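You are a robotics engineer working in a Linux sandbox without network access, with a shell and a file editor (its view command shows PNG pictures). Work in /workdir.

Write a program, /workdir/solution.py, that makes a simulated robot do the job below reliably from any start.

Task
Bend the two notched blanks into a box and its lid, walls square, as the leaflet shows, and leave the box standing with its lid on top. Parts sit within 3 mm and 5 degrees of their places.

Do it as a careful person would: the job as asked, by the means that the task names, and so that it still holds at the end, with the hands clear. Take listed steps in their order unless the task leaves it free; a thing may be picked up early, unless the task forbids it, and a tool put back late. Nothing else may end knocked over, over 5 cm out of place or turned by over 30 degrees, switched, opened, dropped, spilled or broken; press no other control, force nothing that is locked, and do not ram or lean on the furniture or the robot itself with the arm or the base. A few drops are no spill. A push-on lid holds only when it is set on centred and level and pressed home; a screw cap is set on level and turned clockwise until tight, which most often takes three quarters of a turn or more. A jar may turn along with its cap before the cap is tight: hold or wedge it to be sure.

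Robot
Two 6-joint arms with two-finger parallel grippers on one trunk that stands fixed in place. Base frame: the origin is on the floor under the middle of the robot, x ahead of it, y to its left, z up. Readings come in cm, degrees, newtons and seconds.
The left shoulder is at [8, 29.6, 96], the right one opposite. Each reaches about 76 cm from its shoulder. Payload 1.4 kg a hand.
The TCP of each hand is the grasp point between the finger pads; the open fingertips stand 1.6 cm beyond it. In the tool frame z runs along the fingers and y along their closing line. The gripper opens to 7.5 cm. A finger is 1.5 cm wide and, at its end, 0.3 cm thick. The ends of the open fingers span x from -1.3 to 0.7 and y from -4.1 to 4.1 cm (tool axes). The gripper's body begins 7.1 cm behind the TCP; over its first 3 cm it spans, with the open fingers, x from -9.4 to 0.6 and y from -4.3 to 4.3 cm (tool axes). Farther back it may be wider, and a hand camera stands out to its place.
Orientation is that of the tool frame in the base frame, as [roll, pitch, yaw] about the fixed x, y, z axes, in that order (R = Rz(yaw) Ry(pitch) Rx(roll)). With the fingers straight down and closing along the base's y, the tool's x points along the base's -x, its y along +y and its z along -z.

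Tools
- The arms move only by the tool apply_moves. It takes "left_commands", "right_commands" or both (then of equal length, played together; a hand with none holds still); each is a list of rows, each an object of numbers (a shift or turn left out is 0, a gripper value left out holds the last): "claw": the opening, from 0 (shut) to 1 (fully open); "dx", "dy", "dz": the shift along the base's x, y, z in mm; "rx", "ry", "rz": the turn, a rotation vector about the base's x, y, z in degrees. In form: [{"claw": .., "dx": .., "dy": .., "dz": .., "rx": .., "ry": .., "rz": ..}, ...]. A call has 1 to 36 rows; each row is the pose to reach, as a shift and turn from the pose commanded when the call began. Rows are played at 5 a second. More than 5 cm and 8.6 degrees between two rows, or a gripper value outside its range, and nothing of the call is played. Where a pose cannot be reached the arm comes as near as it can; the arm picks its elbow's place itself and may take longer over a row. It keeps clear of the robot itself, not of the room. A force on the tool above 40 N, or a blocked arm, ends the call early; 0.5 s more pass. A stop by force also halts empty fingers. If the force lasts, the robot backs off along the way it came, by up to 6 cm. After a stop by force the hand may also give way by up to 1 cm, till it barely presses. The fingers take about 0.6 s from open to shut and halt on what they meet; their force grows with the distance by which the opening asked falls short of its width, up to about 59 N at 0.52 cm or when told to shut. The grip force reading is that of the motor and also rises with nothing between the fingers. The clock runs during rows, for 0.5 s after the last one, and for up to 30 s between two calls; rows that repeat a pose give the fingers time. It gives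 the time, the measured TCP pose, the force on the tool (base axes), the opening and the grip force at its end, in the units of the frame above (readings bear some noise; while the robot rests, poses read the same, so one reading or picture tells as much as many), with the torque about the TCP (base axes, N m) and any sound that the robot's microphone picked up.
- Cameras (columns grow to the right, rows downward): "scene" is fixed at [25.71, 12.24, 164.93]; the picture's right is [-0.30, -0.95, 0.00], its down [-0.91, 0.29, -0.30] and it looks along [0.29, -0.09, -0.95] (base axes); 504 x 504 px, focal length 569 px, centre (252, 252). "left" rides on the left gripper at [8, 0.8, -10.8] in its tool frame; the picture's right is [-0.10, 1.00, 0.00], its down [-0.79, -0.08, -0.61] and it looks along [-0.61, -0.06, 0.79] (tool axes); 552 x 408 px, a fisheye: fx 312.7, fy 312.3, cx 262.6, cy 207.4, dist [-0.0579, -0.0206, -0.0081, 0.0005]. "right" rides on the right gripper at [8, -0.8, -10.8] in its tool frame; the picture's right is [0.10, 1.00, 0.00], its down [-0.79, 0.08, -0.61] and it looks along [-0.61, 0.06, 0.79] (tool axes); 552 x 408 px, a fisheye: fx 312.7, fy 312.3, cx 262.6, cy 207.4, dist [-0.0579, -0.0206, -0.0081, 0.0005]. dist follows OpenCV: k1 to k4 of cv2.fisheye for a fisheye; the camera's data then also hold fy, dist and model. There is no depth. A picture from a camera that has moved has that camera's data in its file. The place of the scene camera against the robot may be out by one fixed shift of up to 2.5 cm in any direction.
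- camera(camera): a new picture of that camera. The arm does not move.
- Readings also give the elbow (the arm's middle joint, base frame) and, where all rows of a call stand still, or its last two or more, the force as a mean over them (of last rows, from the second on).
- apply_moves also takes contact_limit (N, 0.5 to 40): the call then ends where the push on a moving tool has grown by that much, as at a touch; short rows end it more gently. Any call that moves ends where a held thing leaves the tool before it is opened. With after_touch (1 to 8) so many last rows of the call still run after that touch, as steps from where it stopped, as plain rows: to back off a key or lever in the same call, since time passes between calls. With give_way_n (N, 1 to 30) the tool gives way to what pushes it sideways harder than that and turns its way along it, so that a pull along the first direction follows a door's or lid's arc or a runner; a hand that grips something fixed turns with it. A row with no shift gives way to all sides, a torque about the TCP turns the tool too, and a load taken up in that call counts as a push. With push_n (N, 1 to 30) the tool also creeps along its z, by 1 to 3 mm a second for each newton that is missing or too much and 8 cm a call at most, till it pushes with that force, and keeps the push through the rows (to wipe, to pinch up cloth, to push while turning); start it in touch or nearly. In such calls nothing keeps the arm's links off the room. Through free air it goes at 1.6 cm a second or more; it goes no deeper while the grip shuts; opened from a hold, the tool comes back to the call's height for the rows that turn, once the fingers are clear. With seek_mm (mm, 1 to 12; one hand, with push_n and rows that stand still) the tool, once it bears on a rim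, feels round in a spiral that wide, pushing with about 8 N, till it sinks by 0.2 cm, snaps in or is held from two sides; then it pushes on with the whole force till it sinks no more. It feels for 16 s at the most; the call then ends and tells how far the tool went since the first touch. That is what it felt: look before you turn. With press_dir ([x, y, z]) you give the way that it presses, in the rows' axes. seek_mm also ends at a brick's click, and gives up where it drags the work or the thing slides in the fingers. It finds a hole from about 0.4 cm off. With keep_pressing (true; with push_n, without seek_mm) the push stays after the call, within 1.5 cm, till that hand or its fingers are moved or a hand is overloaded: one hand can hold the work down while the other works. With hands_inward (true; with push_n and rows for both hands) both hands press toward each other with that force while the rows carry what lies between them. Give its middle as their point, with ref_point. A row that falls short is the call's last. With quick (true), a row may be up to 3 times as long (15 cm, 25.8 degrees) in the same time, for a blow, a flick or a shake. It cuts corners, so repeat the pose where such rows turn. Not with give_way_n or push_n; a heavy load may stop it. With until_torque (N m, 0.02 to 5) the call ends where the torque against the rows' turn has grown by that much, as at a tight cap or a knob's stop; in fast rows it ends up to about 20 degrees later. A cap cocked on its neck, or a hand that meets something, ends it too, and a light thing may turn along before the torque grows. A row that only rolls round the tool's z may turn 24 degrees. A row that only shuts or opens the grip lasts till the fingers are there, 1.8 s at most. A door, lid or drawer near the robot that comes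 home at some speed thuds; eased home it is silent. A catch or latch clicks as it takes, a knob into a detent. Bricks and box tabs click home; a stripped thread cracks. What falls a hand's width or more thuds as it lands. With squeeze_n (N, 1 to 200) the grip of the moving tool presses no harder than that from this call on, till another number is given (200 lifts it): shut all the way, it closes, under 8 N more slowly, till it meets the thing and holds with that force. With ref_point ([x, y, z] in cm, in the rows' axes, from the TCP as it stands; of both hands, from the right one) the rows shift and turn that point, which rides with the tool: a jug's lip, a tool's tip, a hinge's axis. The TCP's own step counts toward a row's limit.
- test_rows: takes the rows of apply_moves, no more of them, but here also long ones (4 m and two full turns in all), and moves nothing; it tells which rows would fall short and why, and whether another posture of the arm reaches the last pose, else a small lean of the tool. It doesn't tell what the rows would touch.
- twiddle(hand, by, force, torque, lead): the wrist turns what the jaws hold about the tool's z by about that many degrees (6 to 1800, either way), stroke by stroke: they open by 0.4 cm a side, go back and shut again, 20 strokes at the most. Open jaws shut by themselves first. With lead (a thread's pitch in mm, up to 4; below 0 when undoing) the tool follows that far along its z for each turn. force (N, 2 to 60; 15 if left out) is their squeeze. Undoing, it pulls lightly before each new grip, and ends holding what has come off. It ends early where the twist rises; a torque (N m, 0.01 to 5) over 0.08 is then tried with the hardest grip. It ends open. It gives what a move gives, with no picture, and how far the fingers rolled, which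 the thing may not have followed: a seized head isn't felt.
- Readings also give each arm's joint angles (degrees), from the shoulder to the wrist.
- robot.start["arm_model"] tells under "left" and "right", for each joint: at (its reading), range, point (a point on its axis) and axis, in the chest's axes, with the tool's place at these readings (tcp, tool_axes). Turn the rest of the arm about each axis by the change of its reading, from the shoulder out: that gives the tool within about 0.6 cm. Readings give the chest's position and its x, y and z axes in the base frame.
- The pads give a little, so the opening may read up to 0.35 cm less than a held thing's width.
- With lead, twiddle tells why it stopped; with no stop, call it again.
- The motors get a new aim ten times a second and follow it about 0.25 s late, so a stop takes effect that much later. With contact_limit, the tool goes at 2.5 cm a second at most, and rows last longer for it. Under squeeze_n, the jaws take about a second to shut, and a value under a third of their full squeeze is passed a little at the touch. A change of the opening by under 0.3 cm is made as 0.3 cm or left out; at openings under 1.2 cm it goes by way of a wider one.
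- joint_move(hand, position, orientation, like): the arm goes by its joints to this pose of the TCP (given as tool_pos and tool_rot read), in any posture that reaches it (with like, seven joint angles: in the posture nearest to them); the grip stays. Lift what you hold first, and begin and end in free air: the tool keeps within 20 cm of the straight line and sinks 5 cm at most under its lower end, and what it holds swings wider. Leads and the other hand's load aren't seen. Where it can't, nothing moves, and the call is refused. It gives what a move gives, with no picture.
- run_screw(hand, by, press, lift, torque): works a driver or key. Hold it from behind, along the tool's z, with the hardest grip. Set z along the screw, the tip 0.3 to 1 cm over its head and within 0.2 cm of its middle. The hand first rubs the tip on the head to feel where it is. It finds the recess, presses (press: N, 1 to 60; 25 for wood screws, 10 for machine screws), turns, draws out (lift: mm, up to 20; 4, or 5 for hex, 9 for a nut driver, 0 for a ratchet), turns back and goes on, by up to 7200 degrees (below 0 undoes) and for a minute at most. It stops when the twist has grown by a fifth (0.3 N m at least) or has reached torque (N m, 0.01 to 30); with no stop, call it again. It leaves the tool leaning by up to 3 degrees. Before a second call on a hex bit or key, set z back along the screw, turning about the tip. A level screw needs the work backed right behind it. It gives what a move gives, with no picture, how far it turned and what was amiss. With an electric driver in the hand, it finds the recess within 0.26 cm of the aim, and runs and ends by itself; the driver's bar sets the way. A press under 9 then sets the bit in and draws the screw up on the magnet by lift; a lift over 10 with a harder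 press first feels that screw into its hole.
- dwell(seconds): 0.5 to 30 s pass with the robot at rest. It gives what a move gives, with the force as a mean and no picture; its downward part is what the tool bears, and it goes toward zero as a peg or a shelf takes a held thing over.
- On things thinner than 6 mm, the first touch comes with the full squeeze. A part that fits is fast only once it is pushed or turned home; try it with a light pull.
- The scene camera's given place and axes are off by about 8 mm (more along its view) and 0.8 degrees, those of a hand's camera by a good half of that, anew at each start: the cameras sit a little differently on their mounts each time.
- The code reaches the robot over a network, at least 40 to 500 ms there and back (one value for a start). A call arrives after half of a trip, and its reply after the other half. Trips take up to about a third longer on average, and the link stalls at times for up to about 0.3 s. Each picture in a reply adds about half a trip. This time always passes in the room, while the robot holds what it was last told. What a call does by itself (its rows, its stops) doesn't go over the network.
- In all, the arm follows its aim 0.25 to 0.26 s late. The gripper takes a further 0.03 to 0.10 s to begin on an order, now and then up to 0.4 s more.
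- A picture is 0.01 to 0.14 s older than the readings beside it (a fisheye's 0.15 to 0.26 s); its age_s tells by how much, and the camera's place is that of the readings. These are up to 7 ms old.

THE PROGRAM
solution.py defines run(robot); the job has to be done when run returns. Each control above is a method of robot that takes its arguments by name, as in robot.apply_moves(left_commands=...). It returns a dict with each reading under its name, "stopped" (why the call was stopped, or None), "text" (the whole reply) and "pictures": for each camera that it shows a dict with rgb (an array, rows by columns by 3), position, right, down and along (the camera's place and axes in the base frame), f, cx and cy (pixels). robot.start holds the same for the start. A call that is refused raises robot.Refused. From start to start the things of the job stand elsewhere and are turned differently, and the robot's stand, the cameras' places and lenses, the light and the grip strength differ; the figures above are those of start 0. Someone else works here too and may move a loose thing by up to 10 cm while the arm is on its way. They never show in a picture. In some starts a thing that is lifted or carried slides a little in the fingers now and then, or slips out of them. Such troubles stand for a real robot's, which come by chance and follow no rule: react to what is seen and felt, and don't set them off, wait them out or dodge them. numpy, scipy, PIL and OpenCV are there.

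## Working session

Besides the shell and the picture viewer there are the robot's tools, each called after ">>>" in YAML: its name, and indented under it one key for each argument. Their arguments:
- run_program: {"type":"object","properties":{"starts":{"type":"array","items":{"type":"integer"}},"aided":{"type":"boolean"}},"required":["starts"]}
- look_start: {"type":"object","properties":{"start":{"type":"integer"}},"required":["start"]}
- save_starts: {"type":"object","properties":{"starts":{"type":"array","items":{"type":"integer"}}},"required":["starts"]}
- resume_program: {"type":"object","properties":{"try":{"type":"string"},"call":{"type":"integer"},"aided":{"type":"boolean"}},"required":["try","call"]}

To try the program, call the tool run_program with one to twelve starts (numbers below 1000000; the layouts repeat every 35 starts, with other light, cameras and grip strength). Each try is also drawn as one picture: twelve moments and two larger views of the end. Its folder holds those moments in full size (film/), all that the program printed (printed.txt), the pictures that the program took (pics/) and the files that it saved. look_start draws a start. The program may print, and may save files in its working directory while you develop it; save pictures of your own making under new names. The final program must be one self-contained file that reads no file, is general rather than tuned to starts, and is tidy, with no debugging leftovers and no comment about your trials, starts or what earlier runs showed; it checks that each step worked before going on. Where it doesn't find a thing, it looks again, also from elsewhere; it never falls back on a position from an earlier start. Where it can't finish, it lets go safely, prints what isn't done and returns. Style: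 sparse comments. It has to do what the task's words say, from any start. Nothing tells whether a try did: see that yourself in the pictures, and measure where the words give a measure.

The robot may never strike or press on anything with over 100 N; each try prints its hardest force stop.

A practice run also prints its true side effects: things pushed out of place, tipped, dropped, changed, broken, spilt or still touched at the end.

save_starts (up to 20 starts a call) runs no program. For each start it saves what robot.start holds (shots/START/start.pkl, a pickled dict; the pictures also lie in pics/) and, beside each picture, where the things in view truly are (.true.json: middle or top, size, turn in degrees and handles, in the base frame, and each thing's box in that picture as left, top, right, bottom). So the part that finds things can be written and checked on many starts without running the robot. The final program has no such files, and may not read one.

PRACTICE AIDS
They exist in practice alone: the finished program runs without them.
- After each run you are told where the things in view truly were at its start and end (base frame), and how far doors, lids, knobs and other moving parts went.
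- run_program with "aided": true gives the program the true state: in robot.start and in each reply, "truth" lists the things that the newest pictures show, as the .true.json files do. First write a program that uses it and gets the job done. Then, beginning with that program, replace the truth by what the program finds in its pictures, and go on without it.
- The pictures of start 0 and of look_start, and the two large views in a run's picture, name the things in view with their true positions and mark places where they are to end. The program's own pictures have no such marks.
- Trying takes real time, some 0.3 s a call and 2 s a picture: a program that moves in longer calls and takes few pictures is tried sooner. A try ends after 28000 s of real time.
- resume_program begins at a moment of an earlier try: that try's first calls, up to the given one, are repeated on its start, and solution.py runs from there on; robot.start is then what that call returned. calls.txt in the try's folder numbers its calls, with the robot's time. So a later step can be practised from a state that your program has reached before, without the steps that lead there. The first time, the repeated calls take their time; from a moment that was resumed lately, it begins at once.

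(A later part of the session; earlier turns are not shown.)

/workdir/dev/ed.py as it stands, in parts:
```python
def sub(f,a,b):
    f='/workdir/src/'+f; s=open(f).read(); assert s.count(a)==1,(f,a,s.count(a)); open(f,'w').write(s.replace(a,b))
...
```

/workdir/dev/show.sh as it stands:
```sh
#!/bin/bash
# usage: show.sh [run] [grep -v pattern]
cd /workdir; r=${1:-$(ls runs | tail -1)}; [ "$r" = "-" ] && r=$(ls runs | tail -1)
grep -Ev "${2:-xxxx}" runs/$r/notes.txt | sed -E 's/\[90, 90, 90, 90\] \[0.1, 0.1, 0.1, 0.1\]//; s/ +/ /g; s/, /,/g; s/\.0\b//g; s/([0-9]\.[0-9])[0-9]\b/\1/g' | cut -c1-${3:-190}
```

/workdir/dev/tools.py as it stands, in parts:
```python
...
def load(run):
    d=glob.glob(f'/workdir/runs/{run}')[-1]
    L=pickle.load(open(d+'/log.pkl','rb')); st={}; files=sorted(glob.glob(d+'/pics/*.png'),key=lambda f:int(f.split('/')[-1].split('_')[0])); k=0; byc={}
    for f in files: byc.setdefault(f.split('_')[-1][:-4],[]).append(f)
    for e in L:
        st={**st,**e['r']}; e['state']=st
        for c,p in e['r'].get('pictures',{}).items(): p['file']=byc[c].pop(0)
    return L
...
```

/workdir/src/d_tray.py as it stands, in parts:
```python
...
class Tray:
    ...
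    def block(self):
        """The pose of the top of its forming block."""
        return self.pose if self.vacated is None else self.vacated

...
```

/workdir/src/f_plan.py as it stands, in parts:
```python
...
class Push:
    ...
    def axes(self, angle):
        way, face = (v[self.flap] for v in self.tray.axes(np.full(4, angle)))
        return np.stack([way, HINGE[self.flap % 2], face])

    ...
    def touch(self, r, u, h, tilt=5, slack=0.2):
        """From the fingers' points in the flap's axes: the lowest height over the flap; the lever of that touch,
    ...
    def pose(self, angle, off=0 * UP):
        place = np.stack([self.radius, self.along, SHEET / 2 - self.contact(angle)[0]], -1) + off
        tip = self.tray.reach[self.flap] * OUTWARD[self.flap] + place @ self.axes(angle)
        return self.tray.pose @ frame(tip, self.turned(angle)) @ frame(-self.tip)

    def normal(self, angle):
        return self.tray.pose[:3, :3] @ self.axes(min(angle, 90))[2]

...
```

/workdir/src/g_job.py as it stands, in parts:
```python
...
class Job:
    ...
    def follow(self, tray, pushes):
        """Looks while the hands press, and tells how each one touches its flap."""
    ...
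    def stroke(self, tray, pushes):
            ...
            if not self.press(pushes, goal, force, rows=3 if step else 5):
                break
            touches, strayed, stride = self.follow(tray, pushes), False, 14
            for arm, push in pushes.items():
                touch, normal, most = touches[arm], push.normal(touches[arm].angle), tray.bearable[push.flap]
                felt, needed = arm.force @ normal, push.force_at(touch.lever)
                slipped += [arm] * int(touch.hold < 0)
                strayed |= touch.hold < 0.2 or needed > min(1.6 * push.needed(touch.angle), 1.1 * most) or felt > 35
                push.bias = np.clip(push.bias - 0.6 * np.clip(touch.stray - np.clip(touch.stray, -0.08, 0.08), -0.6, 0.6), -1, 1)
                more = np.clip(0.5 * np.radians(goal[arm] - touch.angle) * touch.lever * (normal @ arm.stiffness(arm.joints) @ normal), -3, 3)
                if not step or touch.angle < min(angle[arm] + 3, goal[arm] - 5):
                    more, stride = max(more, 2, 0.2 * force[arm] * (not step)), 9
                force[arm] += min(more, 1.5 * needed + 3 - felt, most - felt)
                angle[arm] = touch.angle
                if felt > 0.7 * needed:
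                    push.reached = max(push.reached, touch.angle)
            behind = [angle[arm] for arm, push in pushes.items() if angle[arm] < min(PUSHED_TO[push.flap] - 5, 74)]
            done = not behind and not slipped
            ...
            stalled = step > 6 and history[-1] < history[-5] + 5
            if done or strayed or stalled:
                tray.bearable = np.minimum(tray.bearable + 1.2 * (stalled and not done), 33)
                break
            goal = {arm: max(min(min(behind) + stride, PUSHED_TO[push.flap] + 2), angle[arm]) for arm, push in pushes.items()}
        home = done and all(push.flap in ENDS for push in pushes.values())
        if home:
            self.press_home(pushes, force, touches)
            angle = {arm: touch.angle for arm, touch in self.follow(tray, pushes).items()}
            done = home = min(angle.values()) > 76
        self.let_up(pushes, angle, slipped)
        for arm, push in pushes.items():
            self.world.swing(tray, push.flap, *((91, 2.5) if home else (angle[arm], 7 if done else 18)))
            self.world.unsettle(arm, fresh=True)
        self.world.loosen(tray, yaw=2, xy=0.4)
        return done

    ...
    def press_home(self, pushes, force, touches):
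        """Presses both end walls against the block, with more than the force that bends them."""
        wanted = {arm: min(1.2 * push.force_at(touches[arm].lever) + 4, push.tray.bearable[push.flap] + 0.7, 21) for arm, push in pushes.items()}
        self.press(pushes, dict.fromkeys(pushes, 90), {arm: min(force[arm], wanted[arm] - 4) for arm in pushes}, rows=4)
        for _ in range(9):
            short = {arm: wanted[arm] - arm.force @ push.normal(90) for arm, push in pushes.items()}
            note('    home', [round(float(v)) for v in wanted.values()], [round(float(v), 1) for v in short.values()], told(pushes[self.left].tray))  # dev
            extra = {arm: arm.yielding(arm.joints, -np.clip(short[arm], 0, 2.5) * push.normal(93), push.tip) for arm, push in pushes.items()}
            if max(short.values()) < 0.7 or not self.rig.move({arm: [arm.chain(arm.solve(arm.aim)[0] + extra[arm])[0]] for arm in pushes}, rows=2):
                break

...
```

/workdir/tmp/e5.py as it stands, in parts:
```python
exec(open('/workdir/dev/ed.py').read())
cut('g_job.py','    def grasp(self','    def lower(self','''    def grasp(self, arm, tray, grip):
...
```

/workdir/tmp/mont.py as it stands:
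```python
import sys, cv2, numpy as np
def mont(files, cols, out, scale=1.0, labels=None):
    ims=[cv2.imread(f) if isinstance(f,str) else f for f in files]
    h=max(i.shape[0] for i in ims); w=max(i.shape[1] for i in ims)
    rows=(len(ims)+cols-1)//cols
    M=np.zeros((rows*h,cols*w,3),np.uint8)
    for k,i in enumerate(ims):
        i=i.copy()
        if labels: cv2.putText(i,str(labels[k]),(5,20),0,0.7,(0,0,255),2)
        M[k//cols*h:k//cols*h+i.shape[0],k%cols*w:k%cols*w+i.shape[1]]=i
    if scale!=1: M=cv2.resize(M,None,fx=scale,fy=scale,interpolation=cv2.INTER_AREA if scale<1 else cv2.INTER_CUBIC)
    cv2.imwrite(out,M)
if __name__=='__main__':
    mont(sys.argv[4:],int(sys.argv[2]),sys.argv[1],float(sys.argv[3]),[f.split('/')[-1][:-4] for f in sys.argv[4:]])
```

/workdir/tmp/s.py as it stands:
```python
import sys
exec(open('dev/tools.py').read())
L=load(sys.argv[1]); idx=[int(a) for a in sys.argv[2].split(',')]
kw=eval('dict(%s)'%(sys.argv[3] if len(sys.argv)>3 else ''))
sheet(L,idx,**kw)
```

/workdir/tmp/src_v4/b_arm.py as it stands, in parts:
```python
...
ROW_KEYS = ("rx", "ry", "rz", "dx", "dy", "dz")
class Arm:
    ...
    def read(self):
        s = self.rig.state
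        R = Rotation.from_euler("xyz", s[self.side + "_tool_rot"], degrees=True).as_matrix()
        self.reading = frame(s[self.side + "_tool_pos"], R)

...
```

View /workdir/tmp/m.png

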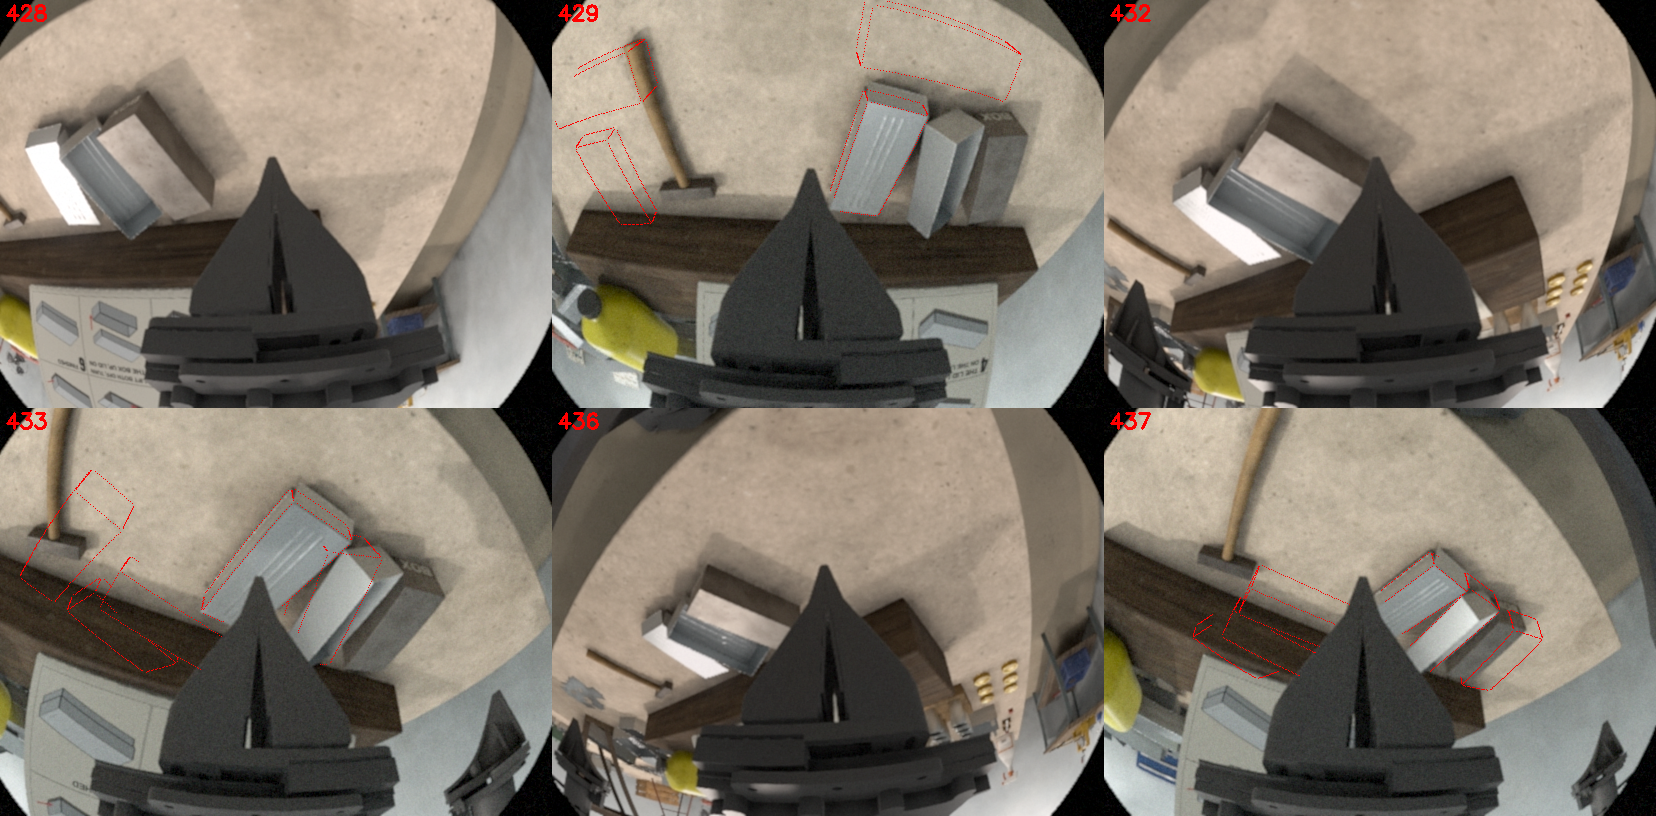

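```bash
cd /workdir; cat > tmp/e1.py <<'E'
exec(open('/workdir/dev/ed.py').read())
sub('f_plan',"""        return self.tray.pose[:3, :3] @ self.axes(min(angle, 90))[2]""","""        \"\"\"Against the push, which keeps a downward part so that the blank stays on its block.\"\"\"
        return self.tray.pose[:3, :3] @ self.axes(min(angle, 82))[2]""")
sub('g_job',"""                push.bias = np.clip(push.bias - 0.6 * np.clip(touch.stray - np.clip(touch.stray, -0.08, 0.08), -0.6, 0.6), -1, 1)
""","""                back = 0.6 * np.clip(touch.stray - np.clip(touch.stray, -0.08, 0.08), -0.6, 0.6)
                push.bias = np.clip(push.bias - back, (np.clip((touch.angle - 80) / 35, -1, 0), -1, -1), 1)
""")
sub('g_job',"""            angle = {arm: touch.angle for arm, touch in self.follow(tray, pushes).items()}
            done = home = min(angle.values()) > 76
""","""            touches = self.follow(tray, pushes)
            angle = {arm: touch.angle for arm, touch in touches.items()}
            done = home = all(touch.angle > 76 and touch.hold > 0 for touch in touches.values())
""")
sub('g_job',"(91, 2.5) if home","(88.5, 3) if home")
sub('g_job',"push.normal(93)","push.normal(90)")
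E
cat dev/ed.py; python3 tmp/e1.py; dev/show.sh 044_start5 'see |lift|home \[' 150 | awk -F'[][]' '$2>=250 && $2<=480' | cut -c1-140 | head -90
```

```text
def sub(f,a,b):
    f='/workdir/src/'+f; s=open(f).read(); assert s.count(a)==1,(f,a,s.count(a)); open(f,'w').write(s.replace(a,b))
def cut(f,a,b,new):
    f='/workdir/src/'+f; s=open(f).read(); i=s.index(a); j=s.index(b,i) if b else len(s); open(f,'w').write(s[:i]+new+s[j:])
[251] slewed [ 0.2 -0.2 -3.5 -0.0 -0.0 0.2] [-1.6 -0.8 -0.0] 5.9 [ 50.4 -10.9] [0 90.1 0 88.8] [51.1 -11.5 79.2] 85 179 [51.2 -10.3 77.5]
[254] slewn [ 50.3 -11.2 78.9] 85.8 [0 90.1 0 88.8] [51.1 -11.5 79] 85 180 [51.2 -10.3 77.5]
[254] plan lid [3.7 3.3 7.7] 0 [-20.2,6.7,-60.8,0.2,1.7,0] N 11/12 m 16 2 [-3.8,9.8,-93.7,0.5,1.7,0] N 12/12 m 24
[271] l at 1.8 r 1.7 hold 0.6 [0. 0.1] F [1. 3. 8.] | [ 2. 89. 1. 90.]
[271] r at 1.7 r 1.6 hold 0.6 [ 0. -0.] F [1. 1. 8.] | [0.1 90.1 0.1 88.8] [51.1 -11.5 79] 85 180 [51.2 -10.3 77.5]
[274] l at 2.1 r 1.7 hold 0.6 [0. 0.1] F [ 2. -1. 14.] | [ 3. 89. 10. 90.]
[274] r at 11.1 r 1.6 hold 0.6 [ 0.1 -0. ] F [-0. -3. 11.] | [0.4 90.1 9.8 88.8] [51.1 -11.5 79] 85 180 [51.2 -10.3 77.5]
[277] l at 3.2 r 1.7 hold 0.6 [0. 0.1] F [ 5. 2. 14.] | [ 3. 89. 33. 90.]
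[277] r at 13.8 r 1.6 hold 0.6 [ 0. -0.] F [-1. -3. 12.] | [0.6 90.1 11.1 88.8] [51.1 -11.6 79] 85 180 [51.2 -10.3 77.5]
[280] l at 4.4 r 1.7 hold 0.6 [0. 0.] F [ 4. -0. 18.] | [ 3. 89. 33. 90.]
[280] r at 16.8 r 1.6 hold 0.6 [ 0. -0.] F [-1. -1. 11.] | [0.7 90.1 13.6 88.8] [51.1 -11.6 79] 85 180 [51.2 -10.3 77.5]
[283] l at 4.1 r 1.7 hold 0.6 [0. 0.] F [ 4. 3. 14.] | [ 4. 89. 33. 90.]
[283] r at 15.8 r 1.6 hold 0.6 [ 0. -0.] F [-1. -2. 11.] | [0.8 90.1 13.8 88.8] [51.1 -11.6 79] 85 180 [51.2 -10.3 77.5]
[286] l at 3.7 r 1.7 hold 0.6 [0. 0.1] F [ 4. 2. 15.] | [ 3. 89. 33. 90.]
[286] r at 19.1 r 1.6 hold 0.7 [ 0. -0.] F [-2. -3. 11.] | [0.9 90.1 16.8 88.8] [51.1 -11.6 79] 85 180 [51.2 -10.3 77.5]
[289] l at 3.7 r 1.7 hold 0.6 [0. 0.1] F [ 4. 2. 16.] | [ 4. 89. 33. 90.]
[289] r at 19.8 r 1.6 hold 0.6 [ 0. -0.] F [-0. 1. 10.] | [0.9 90.1 17.2 88.8] [51.1 -11.6 79] 85 180 [51.2 -10.3 77.5]
[292] l at 4.0 r 1.7 hold 0.6 [-0. 0.1] F [ 4. 2. 16.] | [ 4. 89. 33. 90.]
[292] r at 19.6 r 1.6 hold 0.6 [ 0. -0.] F [2. 4. 9.] | [1 90.1 17.3 88.8] [51.1 -11.6 79] 85 180 [51.2 -10.3 77.5]
[293] bent False [1 90.1 17.4 88.8] [51.1 -11.6 79.1] 85 180 [51.2 -10.3 77.5] [ 4. 89. 20. 90.] [0. 0.] [0. 0.]
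[303] plan lid [ 3.5 3.3 12.5] 0 [-15.6,9.9,-78.5,0.2,1.7,1.6] N 11/12 m 16 2 [-5.3,-16.5,-94.6,0.2,1.7,1.6] N 11/12 m 30
[321] l at -0.8 r 1.9 hold 0.4 [ 0.1 -0. ] F [2. 3. 7.] | [ 2. 89. 16. 90.]
[321] r at 20.6 r 1.5 hold 0.7 [-0. -0.2] F [-0. -2. 8.] | [1.1 90.1 17.4 88.8] [51.1 -11.6 79] 85 180 [51.2 -10.3 77.5]
[324] l at 0.2 r 1.9 hold 0.4 [ 0.1 -0. ] F [ 1. -2. 15.] | [ 2. 89. 17. 90.]
[324] r at 21.1 r 1.5 hold 0.6 [-0. -0.1] F [-0. -3. 11.] | [1.1 90.1 18.9 88.8] [51.1 -11.6 79] 85 180 [51.2 -10.3 77.5]
[327] l at 1.1 r 1.9 hold 0.5 [ 0.1 -0. ] F [ 4. 2. 15.] | [ 2. 89. 17. 90.]
[327] r at 21.3 r 1.5 hold 0.6 [-0. -0.1] F [ 1. 0. 11.] | [1.2 90.1 19 88.8] [51.1 -11.6 79] 85 180 [51.2 -10.3 77.5]
[330] l at 0.7 r 1.9 hold 0.4 [ 0.1 -0. ] F [ 4. -1. 19.] | [ 3. 89. 17. 90.]
[330] r at 23.5 r 1.5 hold 0.7 [-0. -0.2] F [ 1. 2. 10.] | [1.4 90.1 21.3 88.8] [51.1 -11.6 79] 85 180 [51.2 -10.3 77.5]
[333] l at 2.7 r 1.9 hold 0.5 [ 0.1 -0.1] F [ 3. -1. 17.] | [ 3. 89. 24. 90.]
[333] r at 27.0 r 1.5 hold 0.7 [-0. -0.2] F [-1. -3. 10.] | [1.5 90.1 23.5 88.8] [51.1 -11.6 79] 85 180 [51.2 -10.3 77.5]
[336] l at 3.2 r 1.9 hold 0.5 [ 0.1 -0.1] F [ 6. 3. 15.] | [ 3. 89. 25. 90.]
[336] r at 27.9 r 1.5 hold 0.7 [-0. -0.2] F [0. 1. 9.] | [1.5 90.1 24 88.8] [51.1 -11.6 79] 85 180 [51.2 -10.3 77.5]
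[339] l at 4.4 r 1.9 hold 0.5 [ 0.1 -0.1] F [ 3. -2. 18.] | [ 3. 89. 25. 90.]
[339] r at 28.0 r 1.5 hold 0.7 [-0. -0.2] F [1. 1. 9.] | [1.6 90.1 24.1 88.8] [51.1 -11.6 79] 85 180 [51.2 -10.3 77.5]
[342] l at 4.1 r 1.9 hold 0.5 [ 0.1 -0.1] F [ 3. -2. 16.] | [ 3. 89. 25. 90.]
[342] r at 30.3 r 1.5 hold 0.7 [-0. -0.2] F [-1. -3. 11.] | [1.7 90.1 24.2 88.8] [51.1 -11.6 79] 85 180 [51.2 -10.3 77.5]
[345] l at 3.8 r 1.9 hold 0.5 [ 0.1 -0.1] F [ 5. 1. 16.] | [ 3. 89. 25. 90.]
[345] r at 30.3 r 1.5 hold 0.7 [-0. -0.2] F [-0. -3. 10.] | [1.8 90.1 24.3 88.8] [51.1 -11.6 79] 85 180 [51.2 -10.3 77.5]
[346] bent False [1.8 90.1 24.4 88.8] [51.1 -11.6 79.1] 85 180 [51.2 -10.3 77.5] [ 4. 89. 30. 90.] [-0.1 0.0] [0. 0.4]
[356] plan lid [ 3.6 3.3 10.7] 0 [-15.7,13.7,-80,0.1,1.7,-0.8] N 11/12 m 16 2 [3.9,-2.7,-95.9,0.4,1.7,-0.8] N 13/12 m 28
[374] l at -0.2 r 1.8 hold 0.6 [0. 0.] F [-0. -2. 9.] | [ 2. 89. 27. 90.]
[374] r at 29.2 r 1.5 hold 0.7 [ 0. -0.1] F [1. 3. 8.] | [1.9 90.1 24.4 88.8] [51.1 -11.6 79.1] 85 180 [51.2 -10.3 77.5]
[377] l at 0.4 r 1.8 hold 0.6 [0. 0.] F [ 2. -2. 14.] | [ 3. 89. 28. 90.]
[377] r at 28.4 r 1.5 hold 0.7 [ 0. -0.1] F [ 1. 2. 10.] | [1.9 90.1 24.9 88.8] [51.1 -11.6 79] 85 180 [51.2 -10.3 77.5]
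[380] l at 0.4 r 1.8 hold 0.6 [0. 0.] F [ 3. -2. 17.] | [ 3. 89. 29. 90.]
[380] r at 31.1 r 1.5 hold 0.8 [ 0. -0.1] F [-1. -2. 11.] | [2 90.1 27 88.8] [51.1 -11.6 79] 85 180 [51.2 -10.3 77.5]
[383] l at 0.4 r 1.8 hold 0.6 [0. 0.] F [ 5. 2. 17.] | [ 3. 89. 30. 90.]
[383] r at 32.6 r 1.5 hold 0.7 [ 0. -0.1] F [-1. -3. 11.] | [2.1 90.1 31.8 88.8] [51.1 -11.5 79] 85 180 [51.2 -10.3 77.5]
[386] l at 0.5 r 1.8 hold 0.6 [0. 0.] F [ 4. -1. 20.] | [ 3. 89. 29. 90.]
[386] r at 31.6 r 1.6 hold 0.6 [ 0. -0.1] F [ 1. 2. 10.] | [2.2 90.1 32.8 88.8] [51.1 -11.5 79] 85 180 [51.2 -10.3 77.5]
[389] l at 0.5 r 1.8 hold 0.6 [0. 0.] F [ 5. 1. 17.] | [ 2. 89. 29. 90.]
[389] r at 31.5 r 1.6 hold 0.6 [ 0. -0.1] F [ 0. -2. 11.] | [2.2 90.1 33 88.8] [51.1 -11.5 79] 85 180 [51.2 -10.3 77.5]
[392] l at 1.4 r 1.8 hold 0.6 [0. 0.] F [ 4. -2. 18.] | [ 3. 89. 29. 90.]
[392] r at 33.9 r 1.6 hold 0.6 [ 0.1 -0.1] F [-1. -3. 11.] | [2.3 90.1 34 88.8] [51.1 -11.5 79] 85 180 [51.2 -10.3 77.5]
[395] l at 3.7 r 1.8 hold 0.6 [ 0. -0.] F [ 5. 3. 15.] | [ 3. 89. 29. 90.]
[395] r at 34.3 r 1.6 hold 0.6 [ 0.1 -0.1] F [-1. -3. 11.] | [2.4 90.1 36.3 88.8] [51.1 -11.5 79.1] 85 180 [51.2 -10.3 77.5]
[396] bent False [2.4 90.1 36.4 88.8] [51.1 -11.5 79.1] 85 180 [51.2 -10.3 77.5] [ 4. 89. 34. 90.] [0. 0.] [-0. 0.0]
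[406] plan lid [3.5 3.2 7.1] 0 [-8.2,23.3,-73.4,0.1,1.7,0.8] N 11/12 m 18 2 [-7.1,23.2,-88.5,0.8,1.7,0.8] N 12/11 m 30
[422] l at 1.7 r 1.8 hold 0.5 [ 0.1 -0.1] F [ 0. -3. 10.] | [ 4. 89. 31. 90.]
[422] r at 34.6 r 1.7 hold 0.6 [ 0.1 -0.1] F [2. 2. 6.] | [2.5 90.1 36.4 88.8] [51.1 -11.5 79.1] 85 180 [51.2 -10.3 77.5]
[425] l at 3.7 r 1.8 hold 0.5 [ 0.1 -0.1] F [ 3. -2. 15.] | [ 4. 89. 36. 90.]
[425] r at 39.6 r 1.7 hold 0.8 [ 0.1 -0.2] F [1. 1. 9.] | [2.6 90.1 36.5 88.8] [51.1 -11.4 79.1] 85 180 [51.2 -10.3 77.5]
[428] l at 3.0 r 1.8 hold 0.5 [ 0.1 -0.1] F [ 4. -3. 17.] | [ 4. 89. 30. 90.]
[428] r at 35.1 r 1.7 hold 0.6 [ 0.1 -0.1] F [ 2. -0. 7.] | [2.7 90.1 36.6 88.8] [51.1 -11.4 79.1] 85 180 [51.2 -10.3 77.5]
[431] l at 3.1 r 1.8 hold 0.5 [ 0.1 -0.1] F [ 5. -2. 18.] | [ 4. 89. 30. 90.]
[431] r at 35.3 r 1.7 hold 0.9 [ 0. -0.1] F [ 2. -1. 9.] | [2.8 90.1 37.5 88.8] [51.1 -11.4 79.1] 85 180 [51.2 -10.3 77.5]
[434] l at 3.3 r 1.8 hold 0.5 [ 0.1 -0.1] F [ 5. -2. 20.] | [ 4. 89. 29. 90.]
[434] r at 35.6 r 1.7 hold 0.9 [ 0. -0.1] F [ 1. -1. 10.] | [2.9 90.1 37.6 88.8] [51.1 -11.4 79.1] 85 180 [51.2 -10.3 77.5]
[437] l at 4.1 r 1.8 hold 0.6 [ 0. -0.1] F [ 7. 2. 17.] | [ 3. 89. 29. 90.]
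[437] r at 35.5 r 1.7 hold 0.9 [ 0. -0.] F [ 1. 1. 10.] | [3 90.1 37.7 88.8] [51.1 -11.4 79.1] 85 180 [51.2 -10.3 77.5]
[440] l at 5.2 r 1.8 hold 0.6 [ 0. -0.1] F [ 5. -2. 20.] | [ 4. 89. 28. 90.]
[440] r at 39.4 r 1.7 hold 0.9 [ 0. -0.1] F [ 0. -2. 11.] | [3.1 90.1 37.8 88.8] [51.1 -11.4 79.1] 85 180 [51.2 -10.3 77.5]
[443] l at 4.6 r 1.8 hold 0.6 [ 0. -0.1] F [ 7. 2. 17.] | [ 4. 89. 30. 90.]
[443] r at 34.8 r 1.7 hold 0.6 [ 0. -0.] F [-0. -3. 10.] | [3.2 90.1 38.1 88.8] [51.1 -11.4 79.1] 85 180 [51.2 -10.3 77.5]
[444] bent False [3.2 90.1 38.2 88.8] [51.1 -11.4 79.1] 85 180 [51.2 -10.3 77.5] [ 5. 89. 35. 90.] [0. 0.0] [-0. 0.0]
[454] plan lid [3.7 3.4 9.7] 0 [-16.5,21.4,-68.1,0,1.7,0] N 11/12 m 16 2 [-6.4,15.1,-99.2,0.7,1.6,0] N 13/12 m 30
[471] l at -0.1 r 1.8 hold 0.6 [0. 0.1] F [ 1. -0. 8.] | [ 4. 89. 30. 90.]
[471] r at 37.0 r 1.5 hold 0.8 [-0. -0.] F [2. 3. 5.] | [3.3 90.1 38.2 88.8] [51.1 -11.4 79.1] 85 180 [51.2 -10.3 77.5]
[474] l at 0.9 r 1.8 hold 0.6 [0. 0.] F [ 4. 1. 13.] | [ 4. 89. 38. 90.]
[474] r at 41.7 r 1.5 hold 0.8 [-0. -0.1] F [-0. -1. 10.] | [3.3 90.1 38.3 88.8] [51.1 -11.4 79.1] 85 180 [51.2 -10.3 77.5]
[477] l at 1.1 r 1.8 hold 0.6 [-0. 0.] F [ 4. -1. 17.] | [ 4. 89. 35. 90.]
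[477] r at 38.3 r 1.5 hold 0.7 [-0. -0.] F [1. 2. 9.] | [3.4 90.1 38.4 88.8] [51.1 -11.4 79.1] 85 180 [51.2 -10.3 77.5]
[480] l at 1.1 r 1.8 hold 0.6 [0. 0.] F [ 5. -0. 19.] | [ 4. 89. 30. 90.]
[480] r at 37.5 r 1.5 hold 0.8 [-0. -0.] F [ 1. 0. 11.] | [3.5 90.1 38.5 88.8] [51.1 -11.4 79.1] 85 180 [51.2 -10.3 77.5]Traceback (most recent call last):
  File "/workdir/tmp/e1.py", line 2, in <module>
    sub('f_plan',"""        return self.tray.pose[:3, :3] @ self.axes(min(angle, 90))[2]""","""        \"\"\"Against the push, which keeps a downward part so that the blank stays on its block.\"\"\"
    ~~~^^^^^^^^^^^^^^^^^^^^^^^^^^^^^^^^^^^^^^^^^^^^^^^^^^^^^^^^^^^^^^^^^^^^^^^^^^^^^^^^^^^^^^^^^^^^^^^^^^^^^^^^^^^^^^^^^^^^^^^^^^^^^^^^^^^^^^^^^^^^^^^^^^^^^^^^^^^^^^^^^^^^^^^^^^^^^^^^^^^^^^^^^^^^^^^
            return self.tray.pose[:3, :3] @ self.axes(min(angle, 82))[2]""")
            ^^^^^^^^^^^^^^^^^^^^^^^^^^^^^^^^^^^^^^^^^^^^^^^^^^^^^^^^^^^^^^^^
  File "<string>", line 2, in sub
FileNotFoundError: [Errno 2] No such file or directory: '/workdir/src/f_plan'
```

```bash
cd /workdir; sed -i "s/sub('\([a-z_]*\)'/sub('\1.py'/" tmp/e1.py; python3 tmp/e1.py; dev/show.sh 044_start5 'see |lift|home \[' 190 | awk -F'[][]' '($2>=160 && $2<=255)' | grep -v ' l at' | cut -c1-175; dev/show.sh 044_start5 'see |lift|home \[| at ' 190 | awk -F'[][]' '($2>=480 && $2<=600)' | cut -c1-175
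```

```text
[163] grasp 540 23.1 [-1.1 0.7 0.4] 
[167] slewed [-0.0 -1.0 -4.7 0.4 -0.0 0.1] [ 4.4 -2.8 4.7] 5.4 [46.7 10.6] 
[171] slewed [ 0.3 -0.3 -0.2 0.2 -0.0 0.1] [ 0.5 -0.5 1.6 ] 5.4 [46.4 9.0] 
[174] slewn [46.7 8.9 80.5 ] -9.9 
[174] lid [50.7 -6.6 79.0] 11.0 [-0. 0. -0. 0.]
[174] plan lid [6.1 6.1 4.8] 1 [-15.5,-5.2,0.9,0.2,1.7,0] N 26/29 m 30 3 [16.6,-15.1,-9.1,0.6,1.7,0] N 27/32 m 30
[188] r at 2.7 r 1.8 hold 0.6 [0. 0.] F [-1. -0. 17.] | [0 0.1 0 0.1] [51.4 -7.1 79] 10 180 [51.4 -7.1 77.5]
[191] r at 1.2 r 1.8 hold 0.6 [0. 0.] F [ 6. 1. 26.] | [0 8.3 0 0.2] [51.4 -7.1 79] 10 180 [51.4 -7.1 77.5]
[194] r at 19.7 r 1.8 hold 0.6 [ 0. -0.] F [-2. -1. 27.] | [0 14.4 0 15.9] [51.4 -7.1 79] 10 180 [51.4 -7.1 77.5]
[197] r at 33.8 r 1.4 hold 0.8 [-0.1 -0. ] F [-1. 0. 27.] | [0 25.9 0 25.1] [51.4 -7.1 79] 10 180 [51.4 -7.1 77.5]
[200] r at 32.0 r 1.7 hold 0.7 [-0. 0.] F [ 4. -0. 26.] | [0 31 0 29.7] [51.4 -7.1 79] 10 180 [51.4 -7.1 77.5]
[203] r at 30.0 r 1.7 hold 0.7 [-0. 0.1] F [ 5. 2. 27.] | [0 36.2 0 30.6] [51.4 -7.1 79] 11 180 [51.4 -7.1 77.5]
[206] r at 45.2 r 1.5 hold 0.7 [-0. -0.] F [-1. -0. 29.] | [0 43.1 0 42.1] [51.4 -7.1 79] 11 180 [51.4 -7.1 77.5]
[209] r at 50.8 r 1.5 hold 0.7 [ 0. -0.] F [-0. 1. 28.] | [0 58.1 0 45.5] [51.4 -7.1 79] 11 180 [51.4 -7.1 77.5]
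[212] r at 55.3 r 1.5 hold 0.7 [ 0. -0.] F [ 2. 3. 27.] | [0 71.5 0 48.9] [51.4 -7.1 79] 11 180 [51.4 -7.1 77.5]
[215] r at 58.9 r 1.5 hold 0.7 [ 0. -0.] F [ 2. 3. 27.] | [0 71.6 0 52.5] [51.4 -7.1 79] 11 180 [51.4 -7.1 77.5]
[216] bent True [0 71.7 0 52.6] [49.5 -5.6 80.6] -5 174 [51.4 -7.1 77.5] [-0. 63. -0. 59.] [-0.0 -0.2] [ 0. -0.]
[216] cheapest reach the lid 0.3
[233] bear True 1.7 -1.5 [70.6 53.1 ] [-0.8 -0.1 5.4] [0 71.7 0 52.6] [50.2 -7.3 79.2] 11 177 [51.4 -7.1 77.5]
[234] bear+ [-1.1 1.0 17.3] [0 71.7 0 52.7] [50.2 -7.3 79.1] 11 178 [51.4 -7.1 77.5]
[235] squeezed 589 57.3 [-0.2 0.5 15.8] [0 89.7 0 88.5] [50.3 -7.3 79] 10 180 [51.4 -7.1 77.5]
[238] cheapest turn the block of the lid 1.6
[238] slew right lid -4.5 79.0 0.0 1.4
[247] grasp 591 21.3 [1.2 0.6 2.6] [0 89.8 0 88.6] [50.3 -7.3 79.1] 10 180 [51.4 -7.1 77.5]
[249] slewed [0.9 0.0 0.2 0.1 0.3 0.0] [ 1.2 -0.0 1.4] 5.9 [ 50.4 -10.9] [-0 89.9 0 88.6] [51 -11.2 79.1] 11 179 [52.2 -10.9 77.5]
[251] slewed [ 0.2 -0.2 -3.5 -0.0 -0.0 0.2] [-1.6 -0.8 -0.0] 5.9 [ 50.4 -10.9] [0 90.1 0 88.8] [51.1 -11.5 79.2] 85 179 [51.2 -10.3 77.5]
[254] slewn [ 50.3 -11.2 78.9] 85.8 [0 90.1 0 88.8] [51.1 -11.5 79] 85 180 [51.2 -10.3 77.5]
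[254] plan lid [3.7 3.3 7.7] 0 [-20.2,6.7,-60.8,0.2,1.7,0] N 11/12 m 16 2 [-3.8,9.8,-93.7,0.5,1.7,0] N 12/12 m 24
[493] bent False [4 90.1 39 88.8] [51.1 -11.3 79.1] 85 180 [51.2 -10.3 77.5] [ 1. 89. 39. 90.] [0. 0.] [0. 0.]
[503] TROUBLE the walls of the lid did not bend [91 90.6 90.2 91] [47.4 8.4 80.6] -11 179 [47.4 8.3 78.2] | [4 90.1 39 88.8] [51.1 -11.3 79.1] 85 180 [51.2 -10.3 77.5]
[513] box [46.6 8.6 80.2] -11.1 [90. 91. 89. 91.]
[513] lid [ 50.4 -11.0 78.7] 84.8 [ 5. 89. 40. 90.]
[513] plan lid [3.5 3.4 9.8] 0 [-16.9,8.8,-69.1,0.2,1.7,0] N 10/12 m 16 2 [2.3,0,-83.5,0.4,1.7,0] N 13/12 m 24
[570] bent True [89.5 90 89.9 88.8] [51.1 -10.3 80.8] 85 180 [51.2 -10.3 77.5] [91. 89. 91. 90.] [ 0.0 -0.2] [0.1 0.1]
[580] formed lid [90.9 89.3 91.6 90.2] [89.5 90 89.9 88.8] [51.2 -14.8 81.2] 70 180 [51.2 -10.3 77.5]
[580] cheapest turn the block of the lid 2.7
[580] slew right lid 0.0 -59.7 6.0 2.5
[588] grasp 591 21.0 [-2.1 -0.5 0.2] [89.5 90 89.9 88.8] [51.2 -14.7 81.2] 70 180 [51.2 -10.3 77.5]
[590] slewed [ 0.1 -0. 0.4 -0.0 0.0 0.0] [ 0.3 -0.1 -0.2] 5.9 [ 50.5 -14.4] [89.5 90.1 89.9 89] [51.1 -14.9 81.2] 11 180 [51.2 -10.3 77.5]
[593] slewed [ 5.0 -0.7 0.7 0.4 2.0 0.2] [-3.1 -2.2 0.4] 5.9 [48.9 -6.5] [89.5 90.2 89.9 89.2] [49.7 -6.9 81.2] 12 180 [51.2 -10.3 77.5]
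[596] slewn [49.0 -6.5 80.8] 11.8 [89.5 90.2 89.9 89.2] [49.7 -6.9 81.2] 12 180 [51.2 -10.3 77.5]
[596] lid on? -3.0 0.0 [89.5 90.2 89.9 89.2] [49.7 -6.9 81.2] 12 180 [51.2 -10.3 77.5]
[596] cheapest set the box down 1.7
[596] cheapest turn the box over 7.4
```

```bash
cd /workdir; dev/show.sh 044_start5 'lift|home \[' 190 | awk -F'[][]' '($2>=206 && $2<=232)' | cut -c1-150;  dev/show.sh 044_start5 'see |lift' 190 | awk -F'[][]' '($2>=552 && $2<=571)' | cut -c1-150; python3 tmp/s.py 044_start5 208,211,214,215,568,569 "k=2,cols=3,crop=(60,260,150,400)"
```

```text
[206] see r lid 93 153 chi 2 [-0.4,0.7,0.7,-0.2,-0,-0] [0,36,0,40]
[206] l at 35.6 r 1.7 hold 0.6 [0.1 0.1] F [ 4. 2. 29.] | [-0. 36. -0. 40.]
[206] r at 45.2 r 1.5 hold 0.7 [-0. -0.] F [-1. -0. 29.] | [0 43.1 0 42.1] [51.4 -7.1 79] 11 180 [51.4 -7.1 77.5]
[208] see l lid 100 156 chi 1 [-0,-0.2,0,-0.1,0,-0.1] [0,53,0,50]
[209] see r lid 96 153 chi 1 [-0.5,-0.1,0.4,0,-0,-0] [0,52,0,47]
[209] l at 46.5 r 1.6 hold 0.9 [-0. 0.1] F [ 0. -3. 26.] | [-0. 52. -0. 47.]
[209] r at 50.8 r 1.5 hold 0.7 [ 0. -0.] F [-0. 1. 28.] | [0 58.1 0 45.5] [51.4 -7.1 79] 11 180 [51.4 -7.1 77.5]
[211] see l lid 100 152 chi 2 [0.4,0,0.1,-0.1,0,-0.1] [0,67,0,58]
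[212] see r lid 92 141 chi 1 [-0.2,-0.1,0.3,-0.1,0,-0.1] [0,67,0,51]
[212] l at 63.1 r 1.3 hold 1.0 [-0.1 0.1] F [-3. -3. 26.] | [-0. 67. -0. 51.]
[212] r at 55.3 r 1.5 hold 0.7 [ 0. -0.] F [ 2. 3. 27.] | [0 71.5 0 48.9] [51.4 -7.1 79] 11 180 [51.4 -7.1 77.5]
[214] see l lid 100 152 chi 1 [0.1,0,-0.1,-0,-0,0] [0,67,0,63]
[215] see r lid 94 143 chi 1 [0,-0,-0,0,0,-0] [0,67,0,55]
[215] l at 63.2 r 1.3 hold 1.0 [-0.1 0.1] F [-1. -4. 25.] | [-0. 67. -0. 55.]
[215] r at 58.9 r 1.5 hold 0.7 [ 0. -0.] F [ 2. 3. 27.] | [0 71.6 0 52.5] [51.4 -7.1 79] 11 180 [51.4 -7.1 77.5]
[216] bent True [0 71.7 0 52.6] [49.5 -5.6 80.6] -5 174 [51.4 -7.1 77.5] [-0. 63. -0. 59.] [-0.0 -0.2] [ 0. -0.]
[216] cheapest reach the lid 0.3
[219] see r lid 84 237 chi 6 [-0.2,0.5,0,-0.8,-0.2,-0.1] [0,70,0,53]
[221] see r lid 93 279 chi 6 [0.1,-0.5,0.1,-0.3,0,0] [0,71,0,53]
[554] l at 87.1 r 1.5 hold 1.5 [-0.1 0.2] F [-2. -4. 11.] | [89. 89. 56. 90.]
[554] r at 65.1 r 1.4 hold 1.1 [-0.1 -0.1] F [-1. -3. 13.] | [90.1 90.1 56.6 88.8] [51.2 -10.3 79] 85 180 [51.2 -10.3 77.5]
[557] l at 86.1 r 1.5 hold 1.3 [-0.1 0.2] F [-0. 1. 11.] | [88. 89. 63. 90.]
[557] r at 70.5 r 1.4 hold 1.1 [-0.1 -0.1] F [-0. -2. 12.] | [90.2 90.1 64.2 88.8] [51.2 -10.3 79] 85 180 [51.2 -10.3 77.5]
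[560] l at 86.3 r 1.5 hold 1.3 [-0.1 0.2] F [-2. 5. 14.] | [88. 89. 73. 90.]
[560] r at 82.8 r 1.4 hold 1.2 [-0.2 -0.1] F [-2. 3. 13.] | [90.3 90.1 72.7 88.8] [51.2 -10.3 79] 85 180 [51.2 -10.3 77.5]
[561] home [19,20] [4.4,9] [90.5 90.1 81.8 88.8] [51.2 -10.3 79] 85 180 [51.2 -10.3 77.5]
[562] home [19,20] [3.8,7.1] [91 90 87.6 88.8] [51.2 -10.3 79] 85 180 [51.2 -10.3 77.5]
[563] home [19,20] [-0.4,5] [91.7 90 90.7 88.8] [51.3 -10.2 79.1] 85 180 [51.2 -10.3 77.5]
[564] home [19,20] [-0.4,3.4] [91.7 90 90.6 88.8] [51.3 -10.2 79.1] 85 180 [51.2 -10.3 77.5]
[565] home [19,20] [0.1,1.2] [91.4 90 90.2 88.8] [51.3 -10.2 79.1] 85 180 [51.2 -10.3 77.5]
[566] home [19,20] [1.9,-0.5] [91.3 90 90.1 88.8] [51.3 -10.2 79.1] 85 180 [51.2 -10.3 77.5]
[567] home [19,20] [-1.3,-0.2] [91.3 90 90.1 88.8] [51.3 -10.2 79.1] 85 180 [51.2 -10.3 77.5]
[569] l at 89.5 r 1.6 hold 1.4 [-0. 0.1] F [-1. 5. 20.] | [89. 89. 89. 90.]
[569] r at 97.3 r 1.3 hold 1.7 [-0.2 0. ] F [-2. 4. 21.] | [91.3 90 90.1 88.8] [51.3 -10.2 79.1] 85 180 [51.2 -10.3 77.5]
[570] bent True [89.5 90 89.9 88.8] [51.1 -10.3 80.8] 85 180 [51.2 -10.3 77.5] [91. 89. 91. 90.] [ 0.0 -0.2] [0.1 0.1]
```

View /workdir/tmp/m.png

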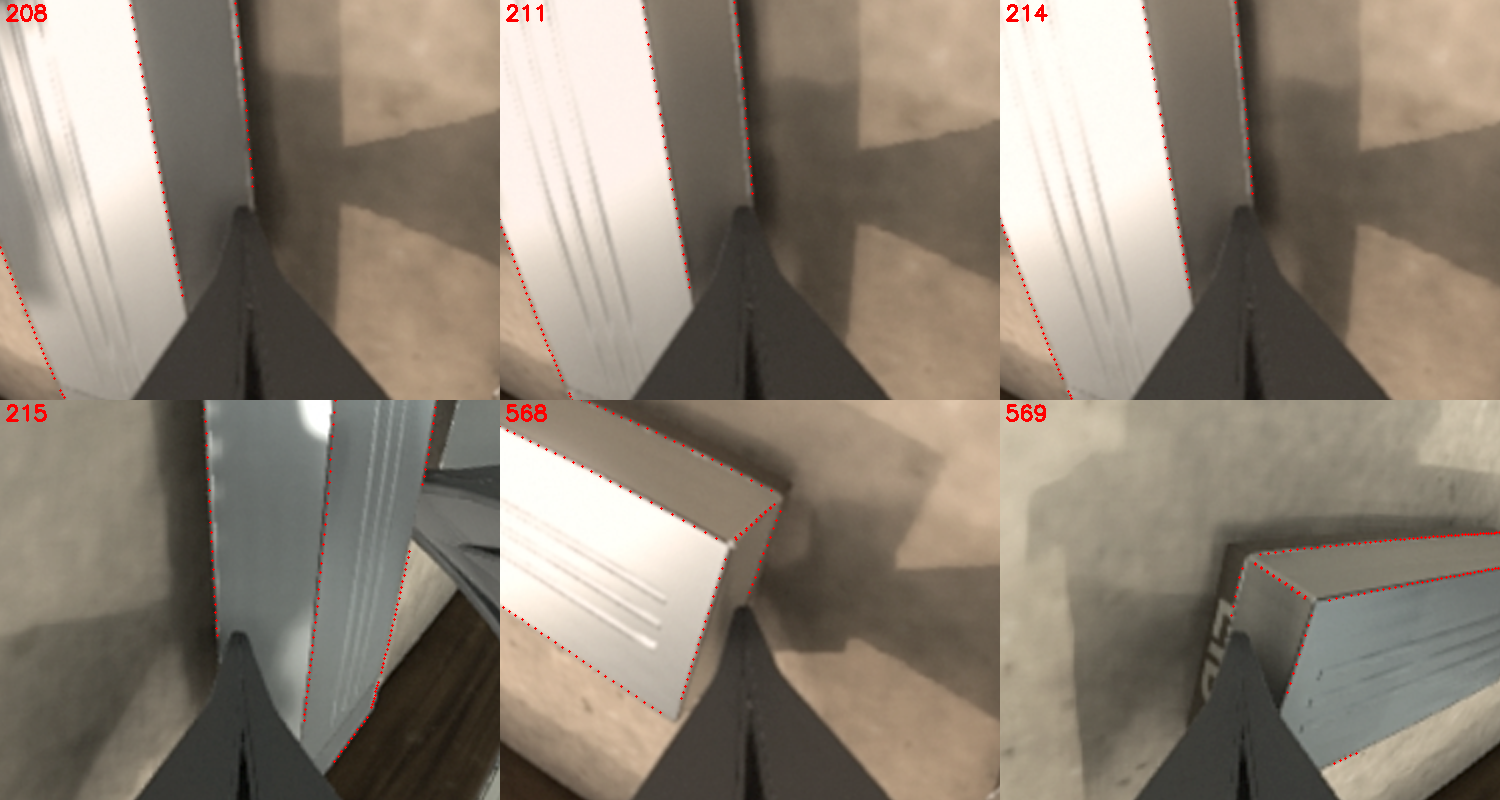

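```bash
cd /workdir; cat > tmp/q1.py <<'E'
exec(open('dev/tools.py').read())
L=load('044_start5')
for i in (213,216,217,567,570,571,572,573):
    r=L[i]['state']; T={t['name']:t for t in r['truth']}.get('narrow lid blank',{})
    print(i,L[i]['name'],[k for k in L[i]['kw']],'L',r['left_tool_pos'],r['left_force'],'R',r['right_tool_pos'],r['right_force'],T.get('centre'),T.get('tilt'),[v for k,v in L[i]['r'].items() if 'sound' in k or 'hear' in k])
for i in (216,570):
  for h in ('left','right'):
    rows=L[i]['kw'][h+'_commands']; print(i,h,[np.round([r[k] for k in ROW_KEYS],0).tolist() for r in rows[3::4]])
E
python3 tmp/q1.py
```

```text
213 apply_moves ['left_commands', 'right_commands'] L [50.22, -4.45, 79.57] [-1.2, 22.1, 11.6] R [51.88, -11.27, 78.69] [1.3, -24.5, 12.7] [51.4, -7.1, 79.0] 180 []
216 apply_moves ['left_commands', 'right_commands'] L [49.3, -2.06, 80.88] [0.6, 0.2, -0.3] R [52.54, -13.07, 80.73] [3.2, 0.3, -1.4] [49.5, -5.6, 80.6] 174 []
217 apply_moves ['left_commands'] L [31.1, 35.7, 95.32] [0.8, -0.4, 1.4] R [52.53, -13.06, 80.75] [2.0, 0.3, -1.1] [50.2, -7.3, 79.0] 180 []
567 apply_moves ['left_commands', 'right_commands'] L [51.65, -3.61, 79.6] [-2.3, 21.3, 1.1] R [49.75, -17.58, 78.88] [-6.3, -19.2, -0.9] [51.3, -10.2, 79.1] 180 []
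570 apply_moves ['left_commands', 'right_commands'] L [52.02, -2.29, 81.04] [0.9, -5.0, -1.2] R [49.71, -18.79, 80.36] [1.6, 4.6, -1.5] [51.1, -10.3, 80.8] 180 []
571 apply_moves ['left_commands'] L [30.82, 35.67, 95.35] [-1.7, -1.1, 0.9] R [49.65, -19.55, 79.94] [1.7, 0.9, -1.2] [51.1, -11.4, 80.7] 176 []
572 apply_moves ['right_commands'] L [30.82, 35.67, 95.33] [0.3, -1.2, 0.2] R [30.73, -36.14, 95.36] [0.8, -0.1, 0.1] [51.2, -14.8, 81.2] 180 []
573 apply_moves ['left_commands'] L [35.63, 20.36, 93.26] [1.7, -0.6, 1.2] R [30.72, -36.14, 95.36] [0.2, -1.1, 0.9] [51.2, -14.8, 81.2] 180 []
216 left [[17.0, 8.0, 2.0, -24.0, 63.0, -39.0], [17.0, 8.0, 2.0, -27.0, 79.0, -31.0], [17.0, 8.0, 2.0, -27.0, 79.0, -31.0], [17.0, 8.0, 2.0, -27.0, 76.0, -17.0]]
216 right [[-5.0, -6.0, -3.0, 27.0, -27.0, -4.0], [-5.0, -6.0, -3.0, 29.0, -42.0, 5.0], [-5.0, -6.0, -3.0, 29.0, -42.0, 5.0], [-5.0, -6.0, -3.0, 29.0, -40.0, 19.0]]
570 left [[15.0, 1.0, 5.0, 4.0, 54.0, -40.0], [15.0, 1.0, 5.0, 6.0, 72.0, -40.0], [15.0, 1.0, 5.0, 6.0, 72.0, -40.0], [15.0, 1.0, 5.0, 5.0, 69.0, -25.0]]
570 right [[-16.0, -1.0, -0.0, -1.0, -48.0, -33.0], [-16.0, -1.0, -0.0, -2.0, -66.0, -33.0], [-16.0, -1.0, -0.0, -2.0, -66.0, -33.0], [-16.0, -1.0, -0.0, -2.0, -63.0, -18.0]]
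```

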